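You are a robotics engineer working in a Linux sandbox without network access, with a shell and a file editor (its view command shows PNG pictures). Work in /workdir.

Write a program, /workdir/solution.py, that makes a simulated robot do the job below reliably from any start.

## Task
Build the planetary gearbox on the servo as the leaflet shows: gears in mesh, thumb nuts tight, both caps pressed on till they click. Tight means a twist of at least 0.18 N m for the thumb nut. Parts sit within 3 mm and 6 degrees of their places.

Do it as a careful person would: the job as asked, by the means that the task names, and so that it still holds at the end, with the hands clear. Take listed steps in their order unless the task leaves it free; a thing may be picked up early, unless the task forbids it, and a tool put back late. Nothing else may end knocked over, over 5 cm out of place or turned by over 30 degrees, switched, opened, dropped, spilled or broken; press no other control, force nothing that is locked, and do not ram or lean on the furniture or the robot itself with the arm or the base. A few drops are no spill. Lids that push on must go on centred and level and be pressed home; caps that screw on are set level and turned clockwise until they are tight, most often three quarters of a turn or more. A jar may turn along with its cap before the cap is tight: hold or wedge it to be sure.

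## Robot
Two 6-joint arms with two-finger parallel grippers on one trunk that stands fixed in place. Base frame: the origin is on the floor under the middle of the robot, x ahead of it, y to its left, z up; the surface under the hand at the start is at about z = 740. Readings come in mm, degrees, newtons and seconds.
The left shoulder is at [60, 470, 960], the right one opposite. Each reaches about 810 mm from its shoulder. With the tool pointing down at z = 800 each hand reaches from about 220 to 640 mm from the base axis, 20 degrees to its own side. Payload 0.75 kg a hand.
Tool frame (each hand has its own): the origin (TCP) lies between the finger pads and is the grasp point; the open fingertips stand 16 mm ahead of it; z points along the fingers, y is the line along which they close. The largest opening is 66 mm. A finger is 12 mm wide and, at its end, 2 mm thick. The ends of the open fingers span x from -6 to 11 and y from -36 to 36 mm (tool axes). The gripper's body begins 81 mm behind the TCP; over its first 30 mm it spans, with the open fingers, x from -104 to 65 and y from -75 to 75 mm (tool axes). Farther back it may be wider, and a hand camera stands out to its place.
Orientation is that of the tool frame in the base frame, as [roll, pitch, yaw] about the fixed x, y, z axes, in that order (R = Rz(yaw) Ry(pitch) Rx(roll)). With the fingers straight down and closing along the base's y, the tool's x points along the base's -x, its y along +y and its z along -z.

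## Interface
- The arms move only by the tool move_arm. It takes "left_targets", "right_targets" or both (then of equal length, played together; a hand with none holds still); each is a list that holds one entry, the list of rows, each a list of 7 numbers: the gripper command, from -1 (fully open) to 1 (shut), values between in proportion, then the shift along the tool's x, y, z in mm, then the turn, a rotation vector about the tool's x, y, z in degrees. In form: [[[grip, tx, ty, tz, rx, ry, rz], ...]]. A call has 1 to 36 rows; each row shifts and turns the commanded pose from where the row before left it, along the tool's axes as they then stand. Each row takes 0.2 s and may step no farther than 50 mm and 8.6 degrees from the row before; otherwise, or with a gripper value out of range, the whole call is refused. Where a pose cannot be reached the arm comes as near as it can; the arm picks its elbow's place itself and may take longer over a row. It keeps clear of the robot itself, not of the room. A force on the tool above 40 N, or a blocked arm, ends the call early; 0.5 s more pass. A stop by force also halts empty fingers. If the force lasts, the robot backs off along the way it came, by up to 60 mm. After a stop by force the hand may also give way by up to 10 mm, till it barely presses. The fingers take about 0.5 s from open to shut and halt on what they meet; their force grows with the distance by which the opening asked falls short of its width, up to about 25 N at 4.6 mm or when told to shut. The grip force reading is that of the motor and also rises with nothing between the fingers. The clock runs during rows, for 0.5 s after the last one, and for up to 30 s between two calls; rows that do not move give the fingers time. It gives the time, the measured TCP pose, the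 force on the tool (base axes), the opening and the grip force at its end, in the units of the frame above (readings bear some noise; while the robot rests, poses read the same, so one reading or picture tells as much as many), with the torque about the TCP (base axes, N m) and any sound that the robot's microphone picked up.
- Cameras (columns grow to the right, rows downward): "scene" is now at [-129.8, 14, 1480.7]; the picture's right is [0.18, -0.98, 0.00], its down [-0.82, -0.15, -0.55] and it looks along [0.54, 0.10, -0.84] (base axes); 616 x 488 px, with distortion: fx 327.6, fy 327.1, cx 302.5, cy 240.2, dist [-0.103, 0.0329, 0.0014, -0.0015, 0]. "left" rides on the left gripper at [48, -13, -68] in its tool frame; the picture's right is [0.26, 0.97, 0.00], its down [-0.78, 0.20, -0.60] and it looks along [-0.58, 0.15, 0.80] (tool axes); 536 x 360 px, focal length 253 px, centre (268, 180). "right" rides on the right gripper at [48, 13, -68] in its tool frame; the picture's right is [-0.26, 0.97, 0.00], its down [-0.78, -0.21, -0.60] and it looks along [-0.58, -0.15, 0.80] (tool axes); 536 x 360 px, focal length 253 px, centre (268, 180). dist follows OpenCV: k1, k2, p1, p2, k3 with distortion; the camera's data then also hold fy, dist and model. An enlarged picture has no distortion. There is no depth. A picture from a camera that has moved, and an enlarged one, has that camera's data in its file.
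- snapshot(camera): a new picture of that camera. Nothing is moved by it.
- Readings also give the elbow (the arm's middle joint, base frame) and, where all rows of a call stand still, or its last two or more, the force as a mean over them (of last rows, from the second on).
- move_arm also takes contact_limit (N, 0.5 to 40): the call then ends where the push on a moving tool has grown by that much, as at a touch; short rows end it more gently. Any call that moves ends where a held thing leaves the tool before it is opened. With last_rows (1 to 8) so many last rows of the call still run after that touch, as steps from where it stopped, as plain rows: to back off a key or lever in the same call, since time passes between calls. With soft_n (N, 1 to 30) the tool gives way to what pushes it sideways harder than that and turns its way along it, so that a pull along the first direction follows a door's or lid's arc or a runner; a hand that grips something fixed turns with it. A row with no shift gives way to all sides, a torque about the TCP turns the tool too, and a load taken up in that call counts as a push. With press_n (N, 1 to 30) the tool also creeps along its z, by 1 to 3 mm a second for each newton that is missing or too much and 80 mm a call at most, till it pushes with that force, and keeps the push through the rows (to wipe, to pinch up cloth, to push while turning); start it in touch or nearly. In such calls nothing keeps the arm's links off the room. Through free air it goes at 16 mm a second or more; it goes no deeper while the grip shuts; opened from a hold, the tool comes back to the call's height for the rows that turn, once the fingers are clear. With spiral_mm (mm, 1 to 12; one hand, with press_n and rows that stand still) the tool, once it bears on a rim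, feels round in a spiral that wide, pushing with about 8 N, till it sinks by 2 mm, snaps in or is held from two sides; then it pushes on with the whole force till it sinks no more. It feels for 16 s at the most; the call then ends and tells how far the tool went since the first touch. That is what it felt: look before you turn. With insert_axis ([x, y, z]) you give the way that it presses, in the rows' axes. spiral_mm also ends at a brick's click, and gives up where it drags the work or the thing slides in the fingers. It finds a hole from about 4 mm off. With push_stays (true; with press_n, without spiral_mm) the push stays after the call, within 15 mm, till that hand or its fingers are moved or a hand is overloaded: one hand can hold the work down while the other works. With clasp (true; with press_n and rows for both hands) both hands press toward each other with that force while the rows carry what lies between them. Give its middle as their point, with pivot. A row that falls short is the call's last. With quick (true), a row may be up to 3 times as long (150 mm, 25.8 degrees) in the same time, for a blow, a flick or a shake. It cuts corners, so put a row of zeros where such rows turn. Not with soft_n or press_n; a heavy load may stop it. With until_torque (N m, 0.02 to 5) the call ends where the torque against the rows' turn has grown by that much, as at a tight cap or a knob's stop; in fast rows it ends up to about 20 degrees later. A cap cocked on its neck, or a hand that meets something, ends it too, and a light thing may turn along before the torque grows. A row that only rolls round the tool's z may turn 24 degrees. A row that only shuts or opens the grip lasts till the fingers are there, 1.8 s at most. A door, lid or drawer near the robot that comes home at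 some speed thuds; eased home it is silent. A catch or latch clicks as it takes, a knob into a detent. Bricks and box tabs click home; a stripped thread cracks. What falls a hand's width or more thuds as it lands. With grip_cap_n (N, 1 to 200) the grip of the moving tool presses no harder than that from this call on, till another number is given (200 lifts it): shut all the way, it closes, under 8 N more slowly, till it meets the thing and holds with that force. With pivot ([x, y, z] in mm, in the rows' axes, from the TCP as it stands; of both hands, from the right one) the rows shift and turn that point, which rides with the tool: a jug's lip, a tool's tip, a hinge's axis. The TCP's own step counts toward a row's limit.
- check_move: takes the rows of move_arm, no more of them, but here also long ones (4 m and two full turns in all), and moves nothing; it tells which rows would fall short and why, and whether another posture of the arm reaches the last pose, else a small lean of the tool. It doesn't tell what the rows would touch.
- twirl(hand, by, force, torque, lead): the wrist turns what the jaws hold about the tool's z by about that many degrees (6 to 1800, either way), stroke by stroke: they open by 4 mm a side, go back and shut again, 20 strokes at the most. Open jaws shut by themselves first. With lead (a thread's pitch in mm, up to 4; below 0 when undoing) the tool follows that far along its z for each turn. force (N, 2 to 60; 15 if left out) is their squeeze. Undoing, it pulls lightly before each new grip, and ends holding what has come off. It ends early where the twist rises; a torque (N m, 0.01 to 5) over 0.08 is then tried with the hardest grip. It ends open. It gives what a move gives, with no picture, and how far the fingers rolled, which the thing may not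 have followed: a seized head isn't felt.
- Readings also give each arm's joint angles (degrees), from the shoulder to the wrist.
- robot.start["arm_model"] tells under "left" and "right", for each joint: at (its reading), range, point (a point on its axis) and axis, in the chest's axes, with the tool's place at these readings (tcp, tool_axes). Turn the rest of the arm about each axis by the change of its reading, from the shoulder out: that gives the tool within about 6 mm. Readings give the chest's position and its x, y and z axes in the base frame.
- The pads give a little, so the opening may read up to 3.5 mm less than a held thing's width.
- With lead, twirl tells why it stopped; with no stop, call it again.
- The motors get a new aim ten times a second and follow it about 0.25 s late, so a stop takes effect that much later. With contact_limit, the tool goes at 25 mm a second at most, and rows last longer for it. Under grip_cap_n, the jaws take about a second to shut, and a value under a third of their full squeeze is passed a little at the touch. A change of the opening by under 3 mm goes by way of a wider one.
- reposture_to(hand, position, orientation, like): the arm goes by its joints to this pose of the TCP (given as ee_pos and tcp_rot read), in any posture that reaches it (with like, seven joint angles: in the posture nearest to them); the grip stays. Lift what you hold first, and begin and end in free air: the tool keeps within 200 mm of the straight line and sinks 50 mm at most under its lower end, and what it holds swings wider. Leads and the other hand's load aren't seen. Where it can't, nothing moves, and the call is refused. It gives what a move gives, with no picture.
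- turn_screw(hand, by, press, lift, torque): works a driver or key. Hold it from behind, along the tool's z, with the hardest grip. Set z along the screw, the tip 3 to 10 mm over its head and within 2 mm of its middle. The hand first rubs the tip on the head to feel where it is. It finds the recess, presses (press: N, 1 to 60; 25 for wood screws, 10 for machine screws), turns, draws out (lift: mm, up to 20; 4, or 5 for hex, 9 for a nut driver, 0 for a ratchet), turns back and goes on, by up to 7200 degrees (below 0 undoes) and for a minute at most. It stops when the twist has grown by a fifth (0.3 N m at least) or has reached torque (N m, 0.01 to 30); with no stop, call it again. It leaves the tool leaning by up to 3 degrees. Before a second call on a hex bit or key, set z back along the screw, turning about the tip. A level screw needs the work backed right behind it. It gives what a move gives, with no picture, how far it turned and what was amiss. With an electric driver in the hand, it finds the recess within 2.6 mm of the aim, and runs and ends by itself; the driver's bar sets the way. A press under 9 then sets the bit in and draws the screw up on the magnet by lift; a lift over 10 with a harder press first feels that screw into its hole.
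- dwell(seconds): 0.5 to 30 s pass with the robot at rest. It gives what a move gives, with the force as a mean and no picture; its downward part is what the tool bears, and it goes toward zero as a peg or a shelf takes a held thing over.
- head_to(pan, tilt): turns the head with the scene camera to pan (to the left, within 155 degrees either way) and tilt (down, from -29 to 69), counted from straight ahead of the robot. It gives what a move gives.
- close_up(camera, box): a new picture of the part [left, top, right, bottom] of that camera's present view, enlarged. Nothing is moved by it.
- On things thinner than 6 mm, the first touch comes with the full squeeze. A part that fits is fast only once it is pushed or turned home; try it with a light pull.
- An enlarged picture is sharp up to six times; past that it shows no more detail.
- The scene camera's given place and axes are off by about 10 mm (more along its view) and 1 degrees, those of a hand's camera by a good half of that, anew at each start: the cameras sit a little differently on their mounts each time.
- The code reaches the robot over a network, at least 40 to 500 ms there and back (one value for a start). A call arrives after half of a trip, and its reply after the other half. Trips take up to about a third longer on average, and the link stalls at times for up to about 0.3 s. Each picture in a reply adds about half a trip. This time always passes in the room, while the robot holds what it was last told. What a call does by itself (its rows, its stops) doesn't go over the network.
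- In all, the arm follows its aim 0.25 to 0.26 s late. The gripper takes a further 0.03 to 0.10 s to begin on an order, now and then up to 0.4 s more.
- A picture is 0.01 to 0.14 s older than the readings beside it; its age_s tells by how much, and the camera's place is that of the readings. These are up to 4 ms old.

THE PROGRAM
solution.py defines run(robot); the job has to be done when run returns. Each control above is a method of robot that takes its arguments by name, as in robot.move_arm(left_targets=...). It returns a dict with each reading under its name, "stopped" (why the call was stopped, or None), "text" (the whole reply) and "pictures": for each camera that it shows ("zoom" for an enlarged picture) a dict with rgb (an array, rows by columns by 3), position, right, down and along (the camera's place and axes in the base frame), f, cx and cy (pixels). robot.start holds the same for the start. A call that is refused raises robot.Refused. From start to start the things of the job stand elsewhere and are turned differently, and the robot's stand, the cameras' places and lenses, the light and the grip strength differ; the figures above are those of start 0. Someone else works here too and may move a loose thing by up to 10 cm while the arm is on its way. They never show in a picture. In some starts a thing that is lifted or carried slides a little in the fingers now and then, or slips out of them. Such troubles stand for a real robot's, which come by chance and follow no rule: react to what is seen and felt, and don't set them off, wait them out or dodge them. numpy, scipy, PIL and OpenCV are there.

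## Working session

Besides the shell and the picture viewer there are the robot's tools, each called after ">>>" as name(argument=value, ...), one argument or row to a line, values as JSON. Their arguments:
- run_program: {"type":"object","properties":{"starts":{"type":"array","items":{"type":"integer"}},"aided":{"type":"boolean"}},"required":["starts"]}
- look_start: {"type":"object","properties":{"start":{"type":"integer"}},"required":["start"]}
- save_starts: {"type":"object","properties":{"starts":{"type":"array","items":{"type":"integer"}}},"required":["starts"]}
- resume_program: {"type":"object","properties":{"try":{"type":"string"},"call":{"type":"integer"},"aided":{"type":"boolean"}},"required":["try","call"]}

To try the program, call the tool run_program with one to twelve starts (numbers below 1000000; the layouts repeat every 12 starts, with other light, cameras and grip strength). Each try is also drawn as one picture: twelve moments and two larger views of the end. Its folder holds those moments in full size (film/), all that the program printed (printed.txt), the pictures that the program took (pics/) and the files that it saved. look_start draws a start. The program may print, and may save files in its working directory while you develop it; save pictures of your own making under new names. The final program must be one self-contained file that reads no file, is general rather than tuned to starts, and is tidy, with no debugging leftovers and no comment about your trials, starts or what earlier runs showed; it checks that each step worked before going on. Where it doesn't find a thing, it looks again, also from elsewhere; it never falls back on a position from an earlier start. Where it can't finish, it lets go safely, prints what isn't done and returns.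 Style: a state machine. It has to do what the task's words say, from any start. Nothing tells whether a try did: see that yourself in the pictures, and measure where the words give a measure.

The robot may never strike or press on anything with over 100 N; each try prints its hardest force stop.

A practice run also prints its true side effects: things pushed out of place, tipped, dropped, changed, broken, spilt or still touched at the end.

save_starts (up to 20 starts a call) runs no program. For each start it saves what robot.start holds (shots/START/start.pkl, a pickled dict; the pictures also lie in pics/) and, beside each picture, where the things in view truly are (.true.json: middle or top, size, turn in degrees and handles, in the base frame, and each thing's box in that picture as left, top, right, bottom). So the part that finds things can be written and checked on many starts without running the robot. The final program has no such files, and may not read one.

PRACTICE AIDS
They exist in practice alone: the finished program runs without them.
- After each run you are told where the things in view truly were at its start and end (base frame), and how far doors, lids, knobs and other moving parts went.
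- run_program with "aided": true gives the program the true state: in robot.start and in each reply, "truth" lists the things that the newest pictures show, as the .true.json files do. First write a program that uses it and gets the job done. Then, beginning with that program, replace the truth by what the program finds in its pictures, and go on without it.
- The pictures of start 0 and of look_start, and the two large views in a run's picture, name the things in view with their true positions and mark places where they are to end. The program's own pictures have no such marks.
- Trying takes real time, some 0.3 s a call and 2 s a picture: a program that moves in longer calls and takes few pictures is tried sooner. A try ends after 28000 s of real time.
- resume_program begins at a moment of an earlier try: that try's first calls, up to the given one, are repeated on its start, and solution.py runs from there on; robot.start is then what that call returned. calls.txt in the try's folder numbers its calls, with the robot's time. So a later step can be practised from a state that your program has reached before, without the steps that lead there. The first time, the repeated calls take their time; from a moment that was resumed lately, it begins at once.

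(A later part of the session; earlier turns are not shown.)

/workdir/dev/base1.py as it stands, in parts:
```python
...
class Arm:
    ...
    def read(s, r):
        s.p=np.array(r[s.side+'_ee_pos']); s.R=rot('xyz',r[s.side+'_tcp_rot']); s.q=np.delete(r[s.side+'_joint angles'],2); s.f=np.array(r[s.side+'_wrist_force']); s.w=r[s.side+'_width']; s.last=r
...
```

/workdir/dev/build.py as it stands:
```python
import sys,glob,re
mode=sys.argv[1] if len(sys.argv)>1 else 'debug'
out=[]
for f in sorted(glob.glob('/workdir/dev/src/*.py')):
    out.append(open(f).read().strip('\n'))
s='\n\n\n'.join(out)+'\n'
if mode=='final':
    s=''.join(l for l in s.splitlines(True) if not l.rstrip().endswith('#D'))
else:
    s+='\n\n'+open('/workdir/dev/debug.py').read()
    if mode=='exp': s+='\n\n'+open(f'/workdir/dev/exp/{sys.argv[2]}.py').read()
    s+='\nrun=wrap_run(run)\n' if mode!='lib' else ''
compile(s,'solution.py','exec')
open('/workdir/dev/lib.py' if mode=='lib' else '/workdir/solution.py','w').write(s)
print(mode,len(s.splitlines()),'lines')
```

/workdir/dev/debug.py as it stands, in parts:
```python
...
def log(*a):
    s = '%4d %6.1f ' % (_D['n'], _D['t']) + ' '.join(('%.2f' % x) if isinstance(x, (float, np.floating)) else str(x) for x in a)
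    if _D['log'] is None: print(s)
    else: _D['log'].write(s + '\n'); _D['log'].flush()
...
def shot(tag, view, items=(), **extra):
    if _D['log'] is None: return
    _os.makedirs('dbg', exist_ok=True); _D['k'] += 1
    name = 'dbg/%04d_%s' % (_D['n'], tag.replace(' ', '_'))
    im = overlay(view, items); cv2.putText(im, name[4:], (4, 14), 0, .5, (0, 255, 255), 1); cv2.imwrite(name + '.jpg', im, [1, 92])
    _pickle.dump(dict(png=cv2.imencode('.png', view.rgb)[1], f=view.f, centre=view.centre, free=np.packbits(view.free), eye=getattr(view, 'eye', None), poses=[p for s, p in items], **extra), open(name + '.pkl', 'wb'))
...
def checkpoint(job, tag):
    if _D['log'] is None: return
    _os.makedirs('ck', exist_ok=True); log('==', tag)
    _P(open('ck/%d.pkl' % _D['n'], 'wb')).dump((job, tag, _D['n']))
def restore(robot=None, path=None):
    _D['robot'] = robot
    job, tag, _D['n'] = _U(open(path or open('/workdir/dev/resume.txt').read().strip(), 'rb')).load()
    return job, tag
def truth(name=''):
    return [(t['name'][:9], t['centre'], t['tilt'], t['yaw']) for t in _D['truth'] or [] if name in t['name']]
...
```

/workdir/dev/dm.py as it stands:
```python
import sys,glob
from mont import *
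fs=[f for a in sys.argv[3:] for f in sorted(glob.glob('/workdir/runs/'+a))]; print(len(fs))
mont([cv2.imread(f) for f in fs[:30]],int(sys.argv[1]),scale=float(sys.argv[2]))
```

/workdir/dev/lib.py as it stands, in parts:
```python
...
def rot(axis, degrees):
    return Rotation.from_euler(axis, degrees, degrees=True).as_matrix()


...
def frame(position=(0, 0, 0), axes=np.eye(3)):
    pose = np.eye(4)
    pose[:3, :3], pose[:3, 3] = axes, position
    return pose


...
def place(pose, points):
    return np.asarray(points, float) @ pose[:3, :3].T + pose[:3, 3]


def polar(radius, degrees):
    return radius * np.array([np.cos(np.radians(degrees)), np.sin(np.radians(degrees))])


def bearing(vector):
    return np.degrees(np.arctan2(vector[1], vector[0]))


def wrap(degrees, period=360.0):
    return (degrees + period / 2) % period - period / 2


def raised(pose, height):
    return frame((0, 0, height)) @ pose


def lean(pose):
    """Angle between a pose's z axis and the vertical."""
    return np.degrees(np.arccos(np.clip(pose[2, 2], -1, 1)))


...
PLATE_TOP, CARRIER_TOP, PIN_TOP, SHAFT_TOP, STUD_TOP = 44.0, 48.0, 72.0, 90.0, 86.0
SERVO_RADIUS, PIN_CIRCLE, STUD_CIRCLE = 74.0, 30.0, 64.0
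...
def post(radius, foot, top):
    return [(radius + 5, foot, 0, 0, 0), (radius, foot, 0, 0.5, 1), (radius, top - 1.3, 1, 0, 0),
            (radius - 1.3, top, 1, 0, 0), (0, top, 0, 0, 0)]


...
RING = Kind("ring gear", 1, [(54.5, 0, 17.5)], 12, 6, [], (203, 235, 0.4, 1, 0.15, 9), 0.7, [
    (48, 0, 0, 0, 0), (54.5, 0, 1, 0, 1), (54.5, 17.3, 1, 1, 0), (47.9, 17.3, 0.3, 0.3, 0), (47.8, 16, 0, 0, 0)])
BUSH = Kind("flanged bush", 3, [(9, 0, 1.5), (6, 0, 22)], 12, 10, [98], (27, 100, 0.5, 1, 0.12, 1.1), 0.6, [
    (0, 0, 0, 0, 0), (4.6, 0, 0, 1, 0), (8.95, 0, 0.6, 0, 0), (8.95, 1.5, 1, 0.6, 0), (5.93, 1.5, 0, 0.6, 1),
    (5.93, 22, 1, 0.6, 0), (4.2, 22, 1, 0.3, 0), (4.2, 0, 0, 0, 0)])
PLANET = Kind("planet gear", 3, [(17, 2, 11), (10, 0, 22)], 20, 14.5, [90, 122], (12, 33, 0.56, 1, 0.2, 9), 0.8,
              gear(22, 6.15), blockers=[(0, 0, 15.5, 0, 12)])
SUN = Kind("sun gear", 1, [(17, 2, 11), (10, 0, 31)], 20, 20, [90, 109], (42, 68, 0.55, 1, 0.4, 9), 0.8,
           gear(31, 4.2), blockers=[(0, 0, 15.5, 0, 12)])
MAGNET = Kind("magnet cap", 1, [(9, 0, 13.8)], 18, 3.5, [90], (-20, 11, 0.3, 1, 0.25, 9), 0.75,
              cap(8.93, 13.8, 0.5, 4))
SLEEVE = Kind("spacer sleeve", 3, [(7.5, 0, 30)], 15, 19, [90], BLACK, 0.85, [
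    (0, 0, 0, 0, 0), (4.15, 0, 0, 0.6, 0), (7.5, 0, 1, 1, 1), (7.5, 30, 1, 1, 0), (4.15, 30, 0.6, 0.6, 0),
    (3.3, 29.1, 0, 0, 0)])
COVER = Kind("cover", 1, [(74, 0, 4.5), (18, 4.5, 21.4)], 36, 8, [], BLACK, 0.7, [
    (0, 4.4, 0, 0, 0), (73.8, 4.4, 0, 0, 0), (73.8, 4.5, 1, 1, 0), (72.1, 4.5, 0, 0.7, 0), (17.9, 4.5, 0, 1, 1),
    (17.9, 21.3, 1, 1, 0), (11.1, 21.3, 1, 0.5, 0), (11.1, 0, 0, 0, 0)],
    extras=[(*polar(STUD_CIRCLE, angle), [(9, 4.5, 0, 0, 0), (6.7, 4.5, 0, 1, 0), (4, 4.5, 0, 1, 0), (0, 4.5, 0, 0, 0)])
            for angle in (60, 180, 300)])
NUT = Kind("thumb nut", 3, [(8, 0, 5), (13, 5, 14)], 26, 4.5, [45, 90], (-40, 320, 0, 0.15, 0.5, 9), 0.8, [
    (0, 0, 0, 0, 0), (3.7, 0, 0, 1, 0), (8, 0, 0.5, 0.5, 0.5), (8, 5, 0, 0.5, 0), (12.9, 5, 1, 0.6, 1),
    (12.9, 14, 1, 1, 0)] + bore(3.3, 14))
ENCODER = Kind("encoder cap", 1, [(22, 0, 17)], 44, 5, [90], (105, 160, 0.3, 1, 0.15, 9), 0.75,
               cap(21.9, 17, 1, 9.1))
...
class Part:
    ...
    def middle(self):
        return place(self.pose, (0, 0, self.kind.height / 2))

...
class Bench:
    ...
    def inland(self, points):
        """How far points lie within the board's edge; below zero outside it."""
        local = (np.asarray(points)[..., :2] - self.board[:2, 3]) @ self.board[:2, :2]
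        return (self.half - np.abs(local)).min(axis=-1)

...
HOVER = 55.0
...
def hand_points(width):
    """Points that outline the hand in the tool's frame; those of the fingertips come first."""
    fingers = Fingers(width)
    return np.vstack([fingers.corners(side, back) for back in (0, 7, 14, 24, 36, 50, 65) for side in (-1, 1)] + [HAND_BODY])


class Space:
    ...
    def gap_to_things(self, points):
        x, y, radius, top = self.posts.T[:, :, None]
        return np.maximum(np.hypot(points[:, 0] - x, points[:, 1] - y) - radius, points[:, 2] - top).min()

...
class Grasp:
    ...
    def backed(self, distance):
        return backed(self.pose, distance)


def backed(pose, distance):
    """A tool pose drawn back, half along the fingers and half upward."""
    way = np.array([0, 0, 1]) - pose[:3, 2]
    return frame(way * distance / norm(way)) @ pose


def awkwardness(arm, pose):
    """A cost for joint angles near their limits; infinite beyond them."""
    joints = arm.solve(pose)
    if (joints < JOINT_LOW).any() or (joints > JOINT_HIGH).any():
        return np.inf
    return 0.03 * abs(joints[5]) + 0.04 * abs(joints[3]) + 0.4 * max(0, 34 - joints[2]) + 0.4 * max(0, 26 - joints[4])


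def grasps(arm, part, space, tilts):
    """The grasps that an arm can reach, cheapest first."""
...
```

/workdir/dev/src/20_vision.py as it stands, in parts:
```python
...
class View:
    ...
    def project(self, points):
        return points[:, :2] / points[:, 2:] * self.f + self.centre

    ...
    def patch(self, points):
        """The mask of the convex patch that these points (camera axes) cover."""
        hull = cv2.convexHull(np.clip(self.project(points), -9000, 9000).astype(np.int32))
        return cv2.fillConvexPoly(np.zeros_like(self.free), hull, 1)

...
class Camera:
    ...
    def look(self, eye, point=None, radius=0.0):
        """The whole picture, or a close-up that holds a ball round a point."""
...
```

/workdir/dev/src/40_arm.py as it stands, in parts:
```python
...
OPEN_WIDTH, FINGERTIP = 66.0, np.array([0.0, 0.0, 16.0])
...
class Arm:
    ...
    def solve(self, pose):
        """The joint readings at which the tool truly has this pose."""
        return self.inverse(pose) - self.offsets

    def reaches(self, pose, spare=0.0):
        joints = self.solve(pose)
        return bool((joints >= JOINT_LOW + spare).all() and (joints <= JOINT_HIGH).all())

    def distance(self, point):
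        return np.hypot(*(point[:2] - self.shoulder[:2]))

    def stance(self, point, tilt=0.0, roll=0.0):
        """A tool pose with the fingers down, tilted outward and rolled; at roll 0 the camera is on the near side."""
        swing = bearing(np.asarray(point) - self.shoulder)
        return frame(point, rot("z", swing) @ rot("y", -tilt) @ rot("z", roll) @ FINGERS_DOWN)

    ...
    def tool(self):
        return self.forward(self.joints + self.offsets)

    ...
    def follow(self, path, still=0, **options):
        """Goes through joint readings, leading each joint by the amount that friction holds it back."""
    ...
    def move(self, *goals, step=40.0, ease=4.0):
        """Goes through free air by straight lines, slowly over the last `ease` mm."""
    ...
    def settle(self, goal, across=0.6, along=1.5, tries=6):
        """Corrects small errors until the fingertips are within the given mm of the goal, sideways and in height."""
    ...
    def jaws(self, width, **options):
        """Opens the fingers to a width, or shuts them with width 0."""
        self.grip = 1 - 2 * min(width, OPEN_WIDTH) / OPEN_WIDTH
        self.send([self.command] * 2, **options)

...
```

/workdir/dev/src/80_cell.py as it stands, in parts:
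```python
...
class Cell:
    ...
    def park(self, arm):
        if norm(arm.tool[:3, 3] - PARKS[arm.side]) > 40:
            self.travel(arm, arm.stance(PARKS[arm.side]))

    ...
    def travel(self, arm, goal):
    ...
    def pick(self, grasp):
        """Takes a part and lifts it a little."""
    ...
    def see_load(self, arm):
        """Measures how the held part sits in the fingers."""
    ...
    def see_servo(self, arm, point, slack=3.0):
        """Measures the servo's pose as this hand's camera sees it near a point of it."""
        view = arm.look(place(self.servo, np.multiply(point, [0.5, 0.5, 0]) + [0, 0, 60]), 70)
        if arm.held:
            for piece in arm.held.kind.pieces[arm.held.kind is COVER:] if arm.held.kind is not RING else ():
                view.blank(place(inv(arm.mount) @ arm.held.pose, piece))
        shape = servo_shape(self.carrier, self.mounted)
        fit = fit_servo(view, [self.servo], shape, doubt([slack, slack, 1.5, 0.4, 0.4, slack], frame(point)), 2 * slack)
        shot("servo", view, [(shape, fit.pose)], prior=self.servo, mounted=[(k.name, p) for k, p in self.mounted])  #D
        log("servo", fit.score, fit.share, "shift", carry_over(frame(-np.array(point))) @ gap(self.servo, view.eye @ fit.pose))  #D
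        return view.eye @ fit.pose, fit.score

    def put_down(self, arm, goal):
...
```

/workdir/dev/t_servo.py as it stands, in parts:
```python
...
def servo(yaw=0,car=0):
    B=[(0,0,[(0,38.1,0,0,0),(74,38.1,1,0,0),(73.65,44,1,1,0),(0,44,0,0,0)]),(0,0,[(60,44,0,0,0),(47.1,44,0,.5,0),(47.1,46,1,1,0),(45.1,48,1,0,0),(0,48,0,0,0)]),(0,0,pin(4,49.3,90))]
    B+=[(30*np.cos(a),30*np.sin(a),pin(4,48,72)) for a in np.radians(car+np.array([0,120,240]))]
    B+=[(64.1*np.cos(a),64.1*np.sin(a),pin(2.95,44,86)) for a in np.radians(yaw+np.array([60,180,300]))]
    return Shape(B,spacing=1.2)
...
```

```bash
cd /workdir/dev; grep -v settle ../runs/009_start0/log.txt; python3 dm.py 4 0.5 '009_start0/dbg/*drag.jpg'
```

```text
  71  112.1 lift 1 [-0.38  0.21  0.22] [-0.02  0.05 -0.09] [ 4.8 -2.7 -1.6] 7.60 [('gearbox s', [540.0, 120.0, 794.0], 0, -90.0)]
  73  113.8 lift 2 [-1.71  1.64  0.45] [-0.01  0.64 -0.15] [ 3.5 -1.9 -4.1] 7.60 [('gearbox s', [538.0, 122.0, 794.0], 0, -89.0)]
  75  115.4 lift 3 [-3.31  2.88  0.89] [-0.01  1.25 -0.19] [ 3.6 -1.1 -4.1] 7.60 [('gearbox s', [537.0, 123.0, 794.0], 0, -89.0)]
  77  117.1 lift 4 [-4.27  3.88  1.12] [-0.02  1.65 -0.22] [ 3.4 -2.8 -6.4] 7.60 [('gearbox s', [536.0, 124.0, 794.0], 0, -89.0)]
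  79  118.8 lift 5 [-5.5   4.91  1.38] [-0.06  2.2  -0.29] [ 1.9 -0.6 -7. ] 7.60 [('gearbox s', [534.0, 125.0, 794.0], 0, -89.0)]
  81  120.5 lift 6 [-6.53  5.49  2.  ] [-0.06  2.55 -0.31] [ 1.9 -0.6 -8.3] 7.60 [('gearbox s', [533.0, 126.0, 794.0], 0, -89.0)]
  83  122.1 lift 7 [-7.77  5.43  3.71] [ 0.03  3.   -0.29] [  0.1  -0.8 -13.8] 7.70 [('gearbox s', [532.0, 126.0, 794.0], 0, -90.0)]
  85  123.8 lift 8 [-8.25  5.6   5.11] [-0.23  3.25  0.18] [  0.6  -1.4 -14.6] 7.60 [('gearbox s', [532.0, 126.0, 794.0], 0, -90.0)]
  87  126.3 drag 1 [ -1.27   6.06 -26.18] 5.82 [-0.12  2.1  -0.4 ] [10.7 -6.9 -8.2] [('gearbox s', [521.0, 134.0, 794.0], 0, -88.0)] [('ring gear', [593.0, 288.0, 758.0], 0, -74.0)]
  89  128.8 drag 2 [  0.44   9.73 -26.07] 5.93 [-0.66  2.43 -0.99] [12.  -4.9 -8.7] [('gearbox s', [506.0, 146.0, 794.0], 0, -82.0)] [('ring gear', [592.0, 288.0, 758.0], 0, -74.0)]
  91  131.2 drag 3 [  1.91  12.85 -25.65] 6.35 [-0.5   2.76 -1.06] [ 9.1 -3.7 -9.1] [('gearbox s', [491.0, 158.0, 794.0], 0, -68.0)] [('ring gear', [591.0, 288.0, 758.0], 0, -74.0)]
  93  133.7 drag 4 [ -0.1    9.88 -25.23] 6.77 [-0.25  2.6  -0.87] [  9.1  -3.4 -10.5] [('gearbox s', [472.0, 162.0, 794.0], 0, -65.0)] [('ring gear', [591.0, 288.0, 758.0], 0, -74.0)]
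  94  135.8 [  3.18   8.03 -30.15] 1.85 [-5.2  5.5 10. ]
  97  138.9 [('gearbox s', [472.0, 163.0, 794.0], 0, -64.0)]
  98  138.9 servo 0.47 0.63 shift [1.1  9.54 0.24 0.02 0.03 2.7 ]
  98  138.9 [470.98 169.57 748.48]
  98  138.9 == dragged
  98  138.9 real 80 s, cpu 1 s
13
```

View /tmp/m.png

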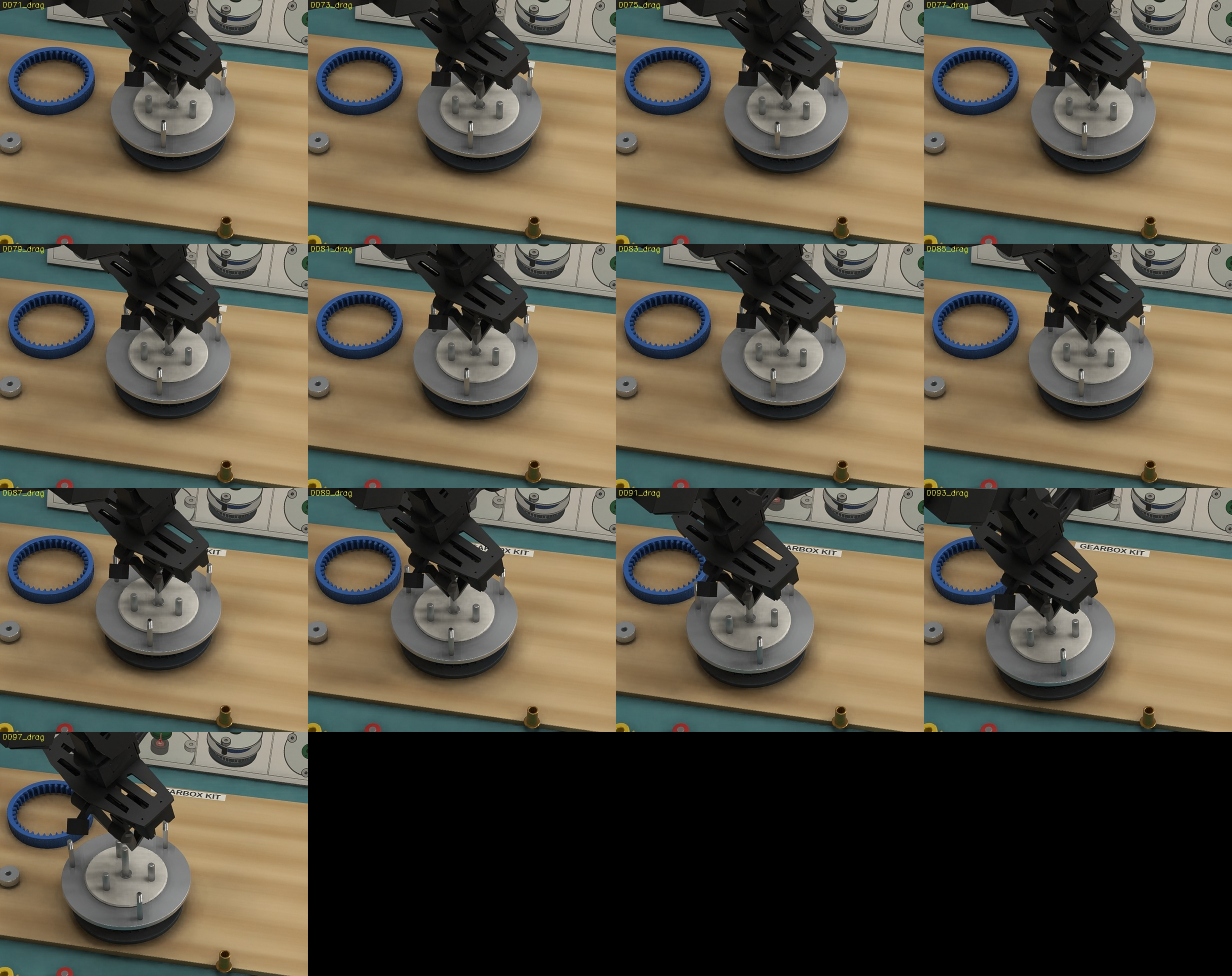

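```bash
cd /workdir/dev
cat > src/85_fit.py <<'E'
# ---------------------------------------------------------------- working on the servo

class Seat:
    """Where a part belongs in the servo's frame, and the height of its foot at which it meets what it goes on."""

    def __init__(self, kind, radius, angle, height, entry):
        self.kind, self.radius, self.angle, self.height, self.entry = kind, radius, angle, height, entry

    def point(self, height=None):
        return np.r_[polar(self.radius, self.angle), self.height if height is None else height]


PINS, STUDS = (0, 120, 240), (60, 180, 300)
SEATS = ([Seat(RING, 0, 0, PLATE_TOP, CARRIER_TOP)]
         + [Seat(BUSH, PIN_CIRCLE, angle, CARRIER_TOP, PIN_TOP) for angle in PINS]
         + [Seat(PLANET, PIN_CIRCLE, angle, 49.5, PIN_TOP) for angle in PINS]
         + [Seat(SUN, 0, 0, 49.3, SHAFT_TOP), Seat(MAGNET, 0, 0, 80.5, SHAFT_TOP)]
         + [Seat(SLEEVE, STUD_CIRCLE, angle, PLATE_TOP, STUD_TOP) for angle in STUDS]
         + [Seat(COVER, 0, 0, 74.0, STUD_TOP)]
         + [Seat(NUT, STUD_CIRCLE, angle, 78.5, STUD_TOP) for angle in STUDS]
         + [Seat(ENCODER, 0, 0, 84.0, 95.4)])


def levelled(pose):
    return frame(pose[:3, 3], rot("z", bearing(pose[:3, 0])))


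class Fitter(Cell):
    """The steps that move the servo and put parts on it."""

    def brace_board(self, arm):
        """Presses the board down with the shut fingers, so that it stays where it is."""
        space, points = self.space(), hand_points(0)
        spots = place(self.bench.board, [(x, y, 12) for x in range(-320, 321, 20) for y in range(-320, 321, 20)])
        poses = [arm.stance(spot, tilt) for spot in spots[self.bench.inland(spots) > 20] for tilt in (0, 15)]
        pose = min((pose for pose in poses if arm.reaches(raised(pose, HOVER), 6)),
                   key=lambda pose: 0.05 * arm.distance(pose[:3, 3]) - min(space.gap_to_things(place(pose, points)), 30))
        arm.grip = 1
        self.travel(arm, raised(pose, 20))
        arm.move(raised(pose, -18), step=4)
        log("brace", pose[:3, 3], arm.tool[:3, 3], arm.force)  #D

    def shift_servo(self, goal, height, waist):
        """Slides the servo over the board to a new place, by a post in its middle."""
        arm, helper = self.left, self.right
        arm.grip = 1 - 2 * (waist + 16) / OPEN_WIDTH
        tilt = 15 if max(arm.distance(goal), arm.distance(self.servo[:3, 3])) > 555 else 0
        self.travel(arm, backed(arm.stance(place(self.servo, (0, 0, height)), tilt), 50))
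        self.see_servo(arm, (0, 0, height))
        self.brace_board(helper)
        grip = arm.stance(place(self.servo, (0, 0, height)), tilt)
        arm.move(backed(grip, 32))
        arm.settle(backed(grip, 32), 2, 2, 2)
        arm.move(grip, step=8)
        arm.jaws(0)
        start, run = arm.tool, np.r_[goal[:2] - self.servo[:2, 3], 0]
        run *= 1 + 5 / norm(run)
        arm.follow([arm.solve(frame(run * share + (0, 0, 4)) @ start) for share in np.linspace(0, 1, int(norm(run) / 4) + 2)[1:]], still=2)
        moved = arm.tool[:3, 3] - start[:3, 3]
        log("shifted", run, moved, arm.force, truth("servo"), truth("ring"))  #D
        arm.move(frame(moved) @ start)
        self.servo = frame(moved * (1, 1, 0)) @ self.servo
        arm.jaws(waist + 16)
        arm.move(backed(arm.tool, 50), step=15)
        helper.move(raised(helper.tool, 40), step=15)
        self.see_servo(arm, (0, 0, height), 8)

    def tool_at(self, arm, seat, yaw, height):
        """The tool's pose that holds the part's foot at a height over its seat, with the camera on the side `yaw`."""
        load = arm.held
        spin = yaw - bearing(inv(load.pose)[:3, 0])
        spin = 120 * round(spin / 120) if load.kind is COVER else spin
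        return self.servo @ frame(seat.point(height), rot("z", spin)) @ inv(load.pose)

    def best_yaw(self, arm, seat):
        """The side on which the camera sees the seat well and the fingers pass between the posts."""
        def cost(yaw):
            pose = self.tool_at(arm, seat, yaw, seat.entry + 12)
            if seat.kind is RING:
                fault = abs(abs(wrap(bearing((inv(self.servo) @ pose)[:3, 3]), 120)) - 37)
            else:
                fault = 0.2 * abs(wrap(yaw - seat.angle - 180) if seat.radius else wrap(yaw, 60))
            return fault + awkwardness(arm, pose)
        return min(range(-180, 180, 5), key=cost)

    def foot(self, arm):
        """Where the held part's foot is, in the servo's frame."""
        return (inv(self.servo) @ arm.tool @ arm.held.pose)[:3, 3]

    def line_up(self, arm, seat):
        """Brings the held part just over its post. Returns the side of the camera."""
        yaw = self.best_yaw(arm, seat)
        clear = max(seat.entry, SHAFT_TOP if seat.kind is RING else 0)
        self.travel(arm, self.tool_at(arm, seat, yaw, clear + 16))
        self.see_load(arm)
        self.see_servo(arm, seat.point(seat.entry))
        for height in sorted({clear + 4, seat.entry + 4}, reverse=True):
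            over = self.tool_at(arm, seat, yaw, height)
            arm.move(over, step=5, ease=2)
            arm.settle(over, 0.8 if height == seat.entry + 4 else 2, 1.8)
        return yaw

    def lower(self, arm, seat, yaw, height, step=2.0):
        """Lowers the held part toward a height. Tells how far over that its foot has stopped."""
        start = self.foot(arm)[2]
        arm.follow([arm.solve(self.tool_at(arm, seat, yaw, z)) for z in np.linspace(start, height, int(abs(start - height) / step) + 2)[1:]], still=2)
        log("lower", seat.kind.name, height, "foot", self.foot(arm) - seat.point(0), "lean", lean(arm.tool @ arm.held.pose), arm.force, arm.width)  #D
        return self.foot(arm)[2] - height

    def let_go(self, arm):
        kind = arm.held.kind
        arm.jaws(kind.waist + 8)
        arm.held = None
        arm.move(raised(arm.tool, 45), step=10)
E
python3 - <<'E'
import re
s=open('src/80_cell.py').read()
s=s.replace('''        return view.eye @ fit.pose, fit.score
''','''        self.servo = levelled(view.eye @ fit.pose @ frame(point)) @ frame(-np.array(point))
        return fit.score
''')
open('src/80_cell.py','w').write(s)
E
cat > exp/e4.py <<'E'
def run(robot):
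    c,tag=restore(robot); L=c.left; c.__class__=Fitter
    c.shift_servo(np.array([470,162.]),80,8); c.park(c.right)
    log(truth())
    checkpoint(c,'drawn')
    for seat in SEATS[:7]:
        G=[g for p in c.parts if p.kind is seat.kind for g in grasps(L,p,c.space(p),[0])[:1]]
        if not G: continue
        g=min(G,key=lambda g:g.cost); log('grasp',seat.kind.name,g.part.middle,g.yaw,g.cost)
        c.pick(g)
        yaw=c.line_up(L,seat); checkpoint(c,'lined up')
        c.lower(L,seat,yaw,seat.entry-6); c.lower(L,seat,yaw,seat.height-3)
        shot('scene',c.scene.look(c.eye,c.servo[:3,3]+(0,0,60),90))
        c.let_go(L); c.mounted.append((seat.kind,seat.point()))
        c.see_servo(L,seat.point()); log(truth('servo'),truth(seat.kind.name))
        checkpoint(c,'after '+seat.kind.name)
E
echo /workdir/runs/008_start0/ck/62.pkl > resume.txt; python3 build.py exp e4
```

```text
exp 1473 lines
```

>>> resume_program(
  try="008_start0",
  call=62,
  aided=true,
)

```text
start 0: the program ran to its end; ended at 144 s after 19 calls; force stops 0; side effects: none; picture: runs/010_start0/film.png
truly, at the start (base frame, mm): gearbox servo middle [540.0, 120.0, 794.0], turned -90.0 degrees; ring gear middle [594.0, 287.0, 758.0], turned -74.0 degrees; flanged bush middle [575.0, 384.0, 760.0], turned 61.0 degrees; planet gear middle [661.0, 434.0, 760.0], turned 39.0 degrees; flanged bush middle [401.0, 37.0, 760.0], turned 143.0 degrees; planet gear middle [503.0, 389.0, 760.0], turned -86.0 degrees; flanged bush middle [419.0, 191.0, 760.0], turned 179.0 degrees; planet gear middle [301.0, 177.0, 751.0], turned 35.0 degrees; sun gear middle [331.0, 268.0, 755.0], turned 149.0 degrees; spacer sleeve middle [334.0, -185.0, 755.0], turned -152.0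 degrees; spacer sleeve middle [324.0, 46.0, 755.0], turned 76.0 degrees; spacer sleeve middle [405.0, -172.0, 764.0], turned -119.0 degrees; gearbox cover middle [609.0, -134.0, 760.0], turned -93.0 degrees; magnet cap middle [355.0, 209.0, 747.0], turned -4.0 degrees; thumb nut middle [481.0, 308.0, 756.0], turned 139.0 degrees; thumb nut middle [348.0, -45.0, 747.0], turned 89.0 degrees
truly, at the end (base frame, mm): gearbox servo middle [475.0, 165.0, 794.0], turned -87.0 degrees; ring gear middle [597.0, 292.0, 758.0], turned -73.0 degrees; flanged bush middle [576.0, 389.0, 760.0], turned 62.0 degrees; planet gear middle [662.0, 440.0, 760.0], turned 39.0 degrees; flanged bush middle [407.0, 40.0, 760.0], turned 144.0 degrees; planet gear middle [504.0, 393.0, 760.0], turned -86.0 degrees; flanged bush middle [340.0, 386.0, 751.0], turned -159.0 degrees; planet gear middle [301.0, 177.0, 751.0], turned 35.0 degrees; sun gear middle [331.0, 268.0, 755.0], turned 149.0 degrees; spacer sleeve middle [334.0, -185.0, 755.0], turned -152.0 degrees; spacer sleeve middle [324.0, 46.0, 755.0], turned 76.0 degrees; spacer sleeve middle [414.0, -169.0, 764.0], turned -118.0 degrees; gearbox cover middle [618.0, -129.0, 760.0], turned -93.0 degrees; magnet cap middle [355.0, 209.0, 747.0], turned -4.0 degrees; thumb nut middle [483.0, 312.0, 756.0], turned 140.0 degrees; thumb nut middle [348.0, -45.0, 747.0], turned 89.0 degrees
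Traceback (most recent call last):
  File "solution.py", line 1449, in outer
    try: inner(_Spy(robot))
         ~~~~~^^^^^^^^^^^^^
  File "solution.py", line 1465, in run
    c.pick(g)
    ~~~~~~^^^
  File "solution.py", line 1212, in pick
    raise Trouble(f"the {part.kind.name} is not where it was seen")
<run_path>.Trouble: the ring gear is not where it was seen
```

```bash
cd /workdir/dev; cut -c1-260 ../runs/010_start0/log.txt; python3 dm.py 4 0.7 '010_start0/dbg/*servo.jpg' '010_start0/dbg/*scene.jpg'
```

```text
  64  103.5 servo 0.80 0.63 shift [-0.06 -0.21  0.46  0.04  0.11 -0.06]
  67  115.1 brace [ 481.47 -152.98  759.81] [ 486.91 -150.5   763.7 ] [-14.1 -10.8  29.7]
  68  118.7    settle [-2.31  0.64 -2.38] 0.56 [-0.22  0.   -0.4   0.46 -0.05 -0.5 ] [ 1  1 -1 -1  1  1]
  69  119.8    settle [-3.1  -0.02 -1.46] 0.66 [-0.22 -0.02 -0.14  0.14 -0.48 -0.44] [-1  1 -1  1  1  1]
  70  120.9    settle [-0.55  0.71 -1.12] 0.70 [ 0.05 -0.23  0.28 -0.09 -0.51 -0.44] [-1  1 -1  1 -1  1]
  73  129.3 shifted [-74.4   36.97   0.  ] [-71.71  40.99   1.09] [ 8.1 -3.9 -6.4] [('gearbox s', [474.0, 165.0, 794.0], 0, -87.0)] [('ring gear', [597.0, 292.0, 758.0], 0, -73.0)]
  78  136.0 servo 0.78 0.64 shift [ 5.37  3.99 -0.57  0.08  0.25  2.65]
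  79  140.1 [('gearbox s', [475.0, 165.0, 794.0], 0, -87.0), ('ring gear', [597.0, 292.0, 758.0], 0, -73.0), ('flanged b', [576.0, 389.0, 760.0], 0, 62.0), ('planet ge', [662.0, 440.0, 760.0], 0, 39.0), ('flanged b', [407.0, 40.0, 760.0], 0, 144.0), ('planet g
  79  140.1 == drawn
  79  140.1 grasp ring gear [593.19 295.14 756.  ] -18.15 0.38
  81  143.2 inspect ring gear 0.00 moved [-14.63 -16.81 -10.07] lean 1.07 z -10.63
  81  143.2 Traceback (most recent call last):
  File "solution.py", line 1449, in outer
    try: inner(_Spy(robot))
         ~~~~~^^^^^^^^^^^^^
  File "solution.py", line 1465, in run
    c.pick(g)
    ~~~~~~^^^
  File "solution.py", line 1212, in pick
    raise Trouble(f"the {part.kind.name} is not where it was seen")
<run_path>.Trouble: the ring gear is not where it was seen

  81  143.2 real 121 s, cpu 1 s
2
```

```bash
cd /workdir/dev; python3 dm.py 3 0.8 '010_start0/dbg/*.jpg'
```

```text
3
```

View /tmp/m.png

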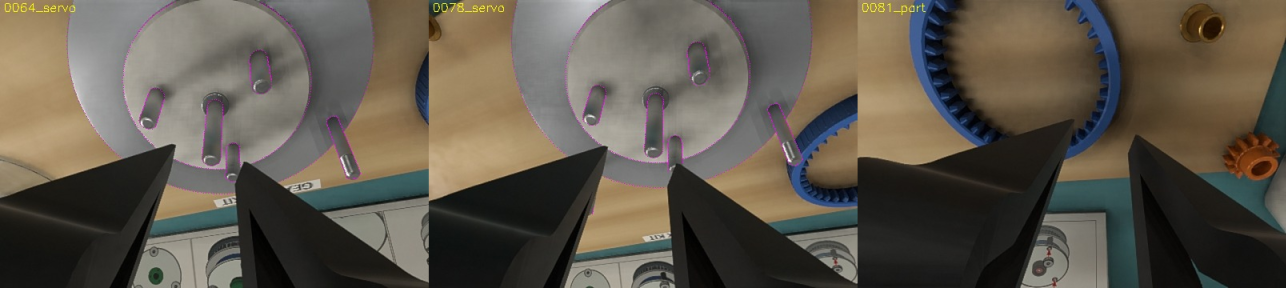

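```bash
cd /workdir/dev; python3 - <<'E'
s=open('src/20_vision.py').read()
s=s.replace('''        hull = cv2.convexHull(np.clip(self.project(points), -9000, 9000).astype(np.int32))
''','''        ahead, behind = points[points[:, 2] >= 10], points[points[:, 2] < 10, None]
        if not len(ahead):
            return np.zeros_like(self.free)
        cuts = ahead + (behind - ahead) * (ahead[:, 2:] - 10) / (ahead[:, 2:] - behind[:, :, 2:])
        hull = cv2.convexHull(self.project(np.vstack([ahead, *cuts])).astype(np.int32))
''')
open('src/20_vision.py','w').write(s)
s=open('src/85_fit.py').read()
s=s.replace("arm.move(raised(pose, -18), step=4)","arm.move(raised(pose, -5), step=4)")
open('src/85_fit.py','w').write(s)
E
python3 build.py exp e4
```

```text
exp 1477 lines
```

>>> resume_program(
  try="008_start0",
  call=62,
  aided=true,
)

```text
start 0: the program ran to its end; ended at 331 s after 132 calls; force stops 0; side effects: gb servo is still touched; picture: runs/011_start0/film.png
truly, at the start (base frame, mm): gearbox servo middle [540.0, 120.0, 794.0], turned -90.0 degrees; ring gear middle [594.0, 287.0, 758.0], turned -74.0 degrees; flanged bush middle [575.0, 384.0, 760.0], turned 61.0 degrees; planet gear middle [661.0, 434.0, 760.0], turned 39.0 degrees; flanged bush middle [401.0, 37.0, 760.0], turned 143.0 degrees; planet gear middle [503.0, 389.0, 760.0], turned -86.0 degrees; flanged bush middle [419.0, 191.0, 760.0], turned 179.0 degrees; planet gear middle [301.0, 177.0, 751.0], turned 35.0 degrees; sun gear middle [331.0, 268.0, 755.0], turned 149.0 degrees; spacer sleeve middle [334.0, -185.0, 755.0], turned -152.0 degrees; spacer sleeve middle [324.0, 46.0, 755.0], turned 76.0 degrees; spacer sleeve middle [405.0, -172.0, 764.0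], turned -119.0 degrees; gearbox cover middle [609.0, -134.0, 760.0], turned -93.0 degrees; magnet cap middle [355.0, 209.0, 747.0], turned -4.0 degrees; thumb nut middle [481.0, 308.0, 756.0], turned 139.0 degrees; thumb nut middle [348.0, -45.0, 747.0], turned 89.0 degrees
truly, at the end (base frame, mm): gearbox servo middle [477.0, 166.0, 794.0], turned -83.0 degrees; ring gear middle [478.0, 166.0, 802.0], turned -51.0 degrees; planet gear middle [662.0, 439.0, 760.0], turned 40.0 degrees; planet gear middle [507.0, 170.0, 809.0], turned -62.0 degrees; flanged bush middle [507.0, 170.0, 808.0], turned -133.0 degrees; planet gear middle [299.0, 169.0, 751.0], turned 46.0 degrees; sun gear middle [331.0, 268.0, 755.0], turned 149.0 degrees; spacer sleeve middle [334.0, -185.0, 755.0], turned -152.0 degrees; spacer sleeve middle [324.0, 46.0, 755.0], turned 76.0 degrees; spacer sleeve middle [415.0, -170.0, 764.0], turned -118.0 degrees; gearbox cover middle [618.0, -129.0, 760.0], turned -93.0 degrees; magnet cap middle [355.0, 209.0, 747.0], turned -4.0 degrees; thumb nut middle [484.0, 311.0, 756.0], turned 140.0 degrees; thumb nut middle [348.0, -45.0, 747.0], turned 89.0 degrees; thumb nut middle [449.0, -99.0, 756.0], turned -1.0 degrees; encoder cap middle [288.0, -40.0, 748.0], turned -41.0 degrees
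Traceback (most recent call last):
  File "solution.py", line 1453, in outer
    try: inner(_Spy(robot))
         ~~~~~^^^^^^^^^^^^^
  File "solution.py", line 1469, in run
    c.pick(g)
    ~~~~~~^^^
  File "solution.py", line 1221, in pick
    arm.move(grasp.pose, step=5, ease=2)
    ~~~~~~~~^^^^^^^^^^^^^^^^^^^^^^^^^^^^
  File "solution.py", line 665, in move
    raise Trouble(f"the {self.side} arm was stopped on its way")
<run_path>.Trouble: the left arm was stopped on its way
```

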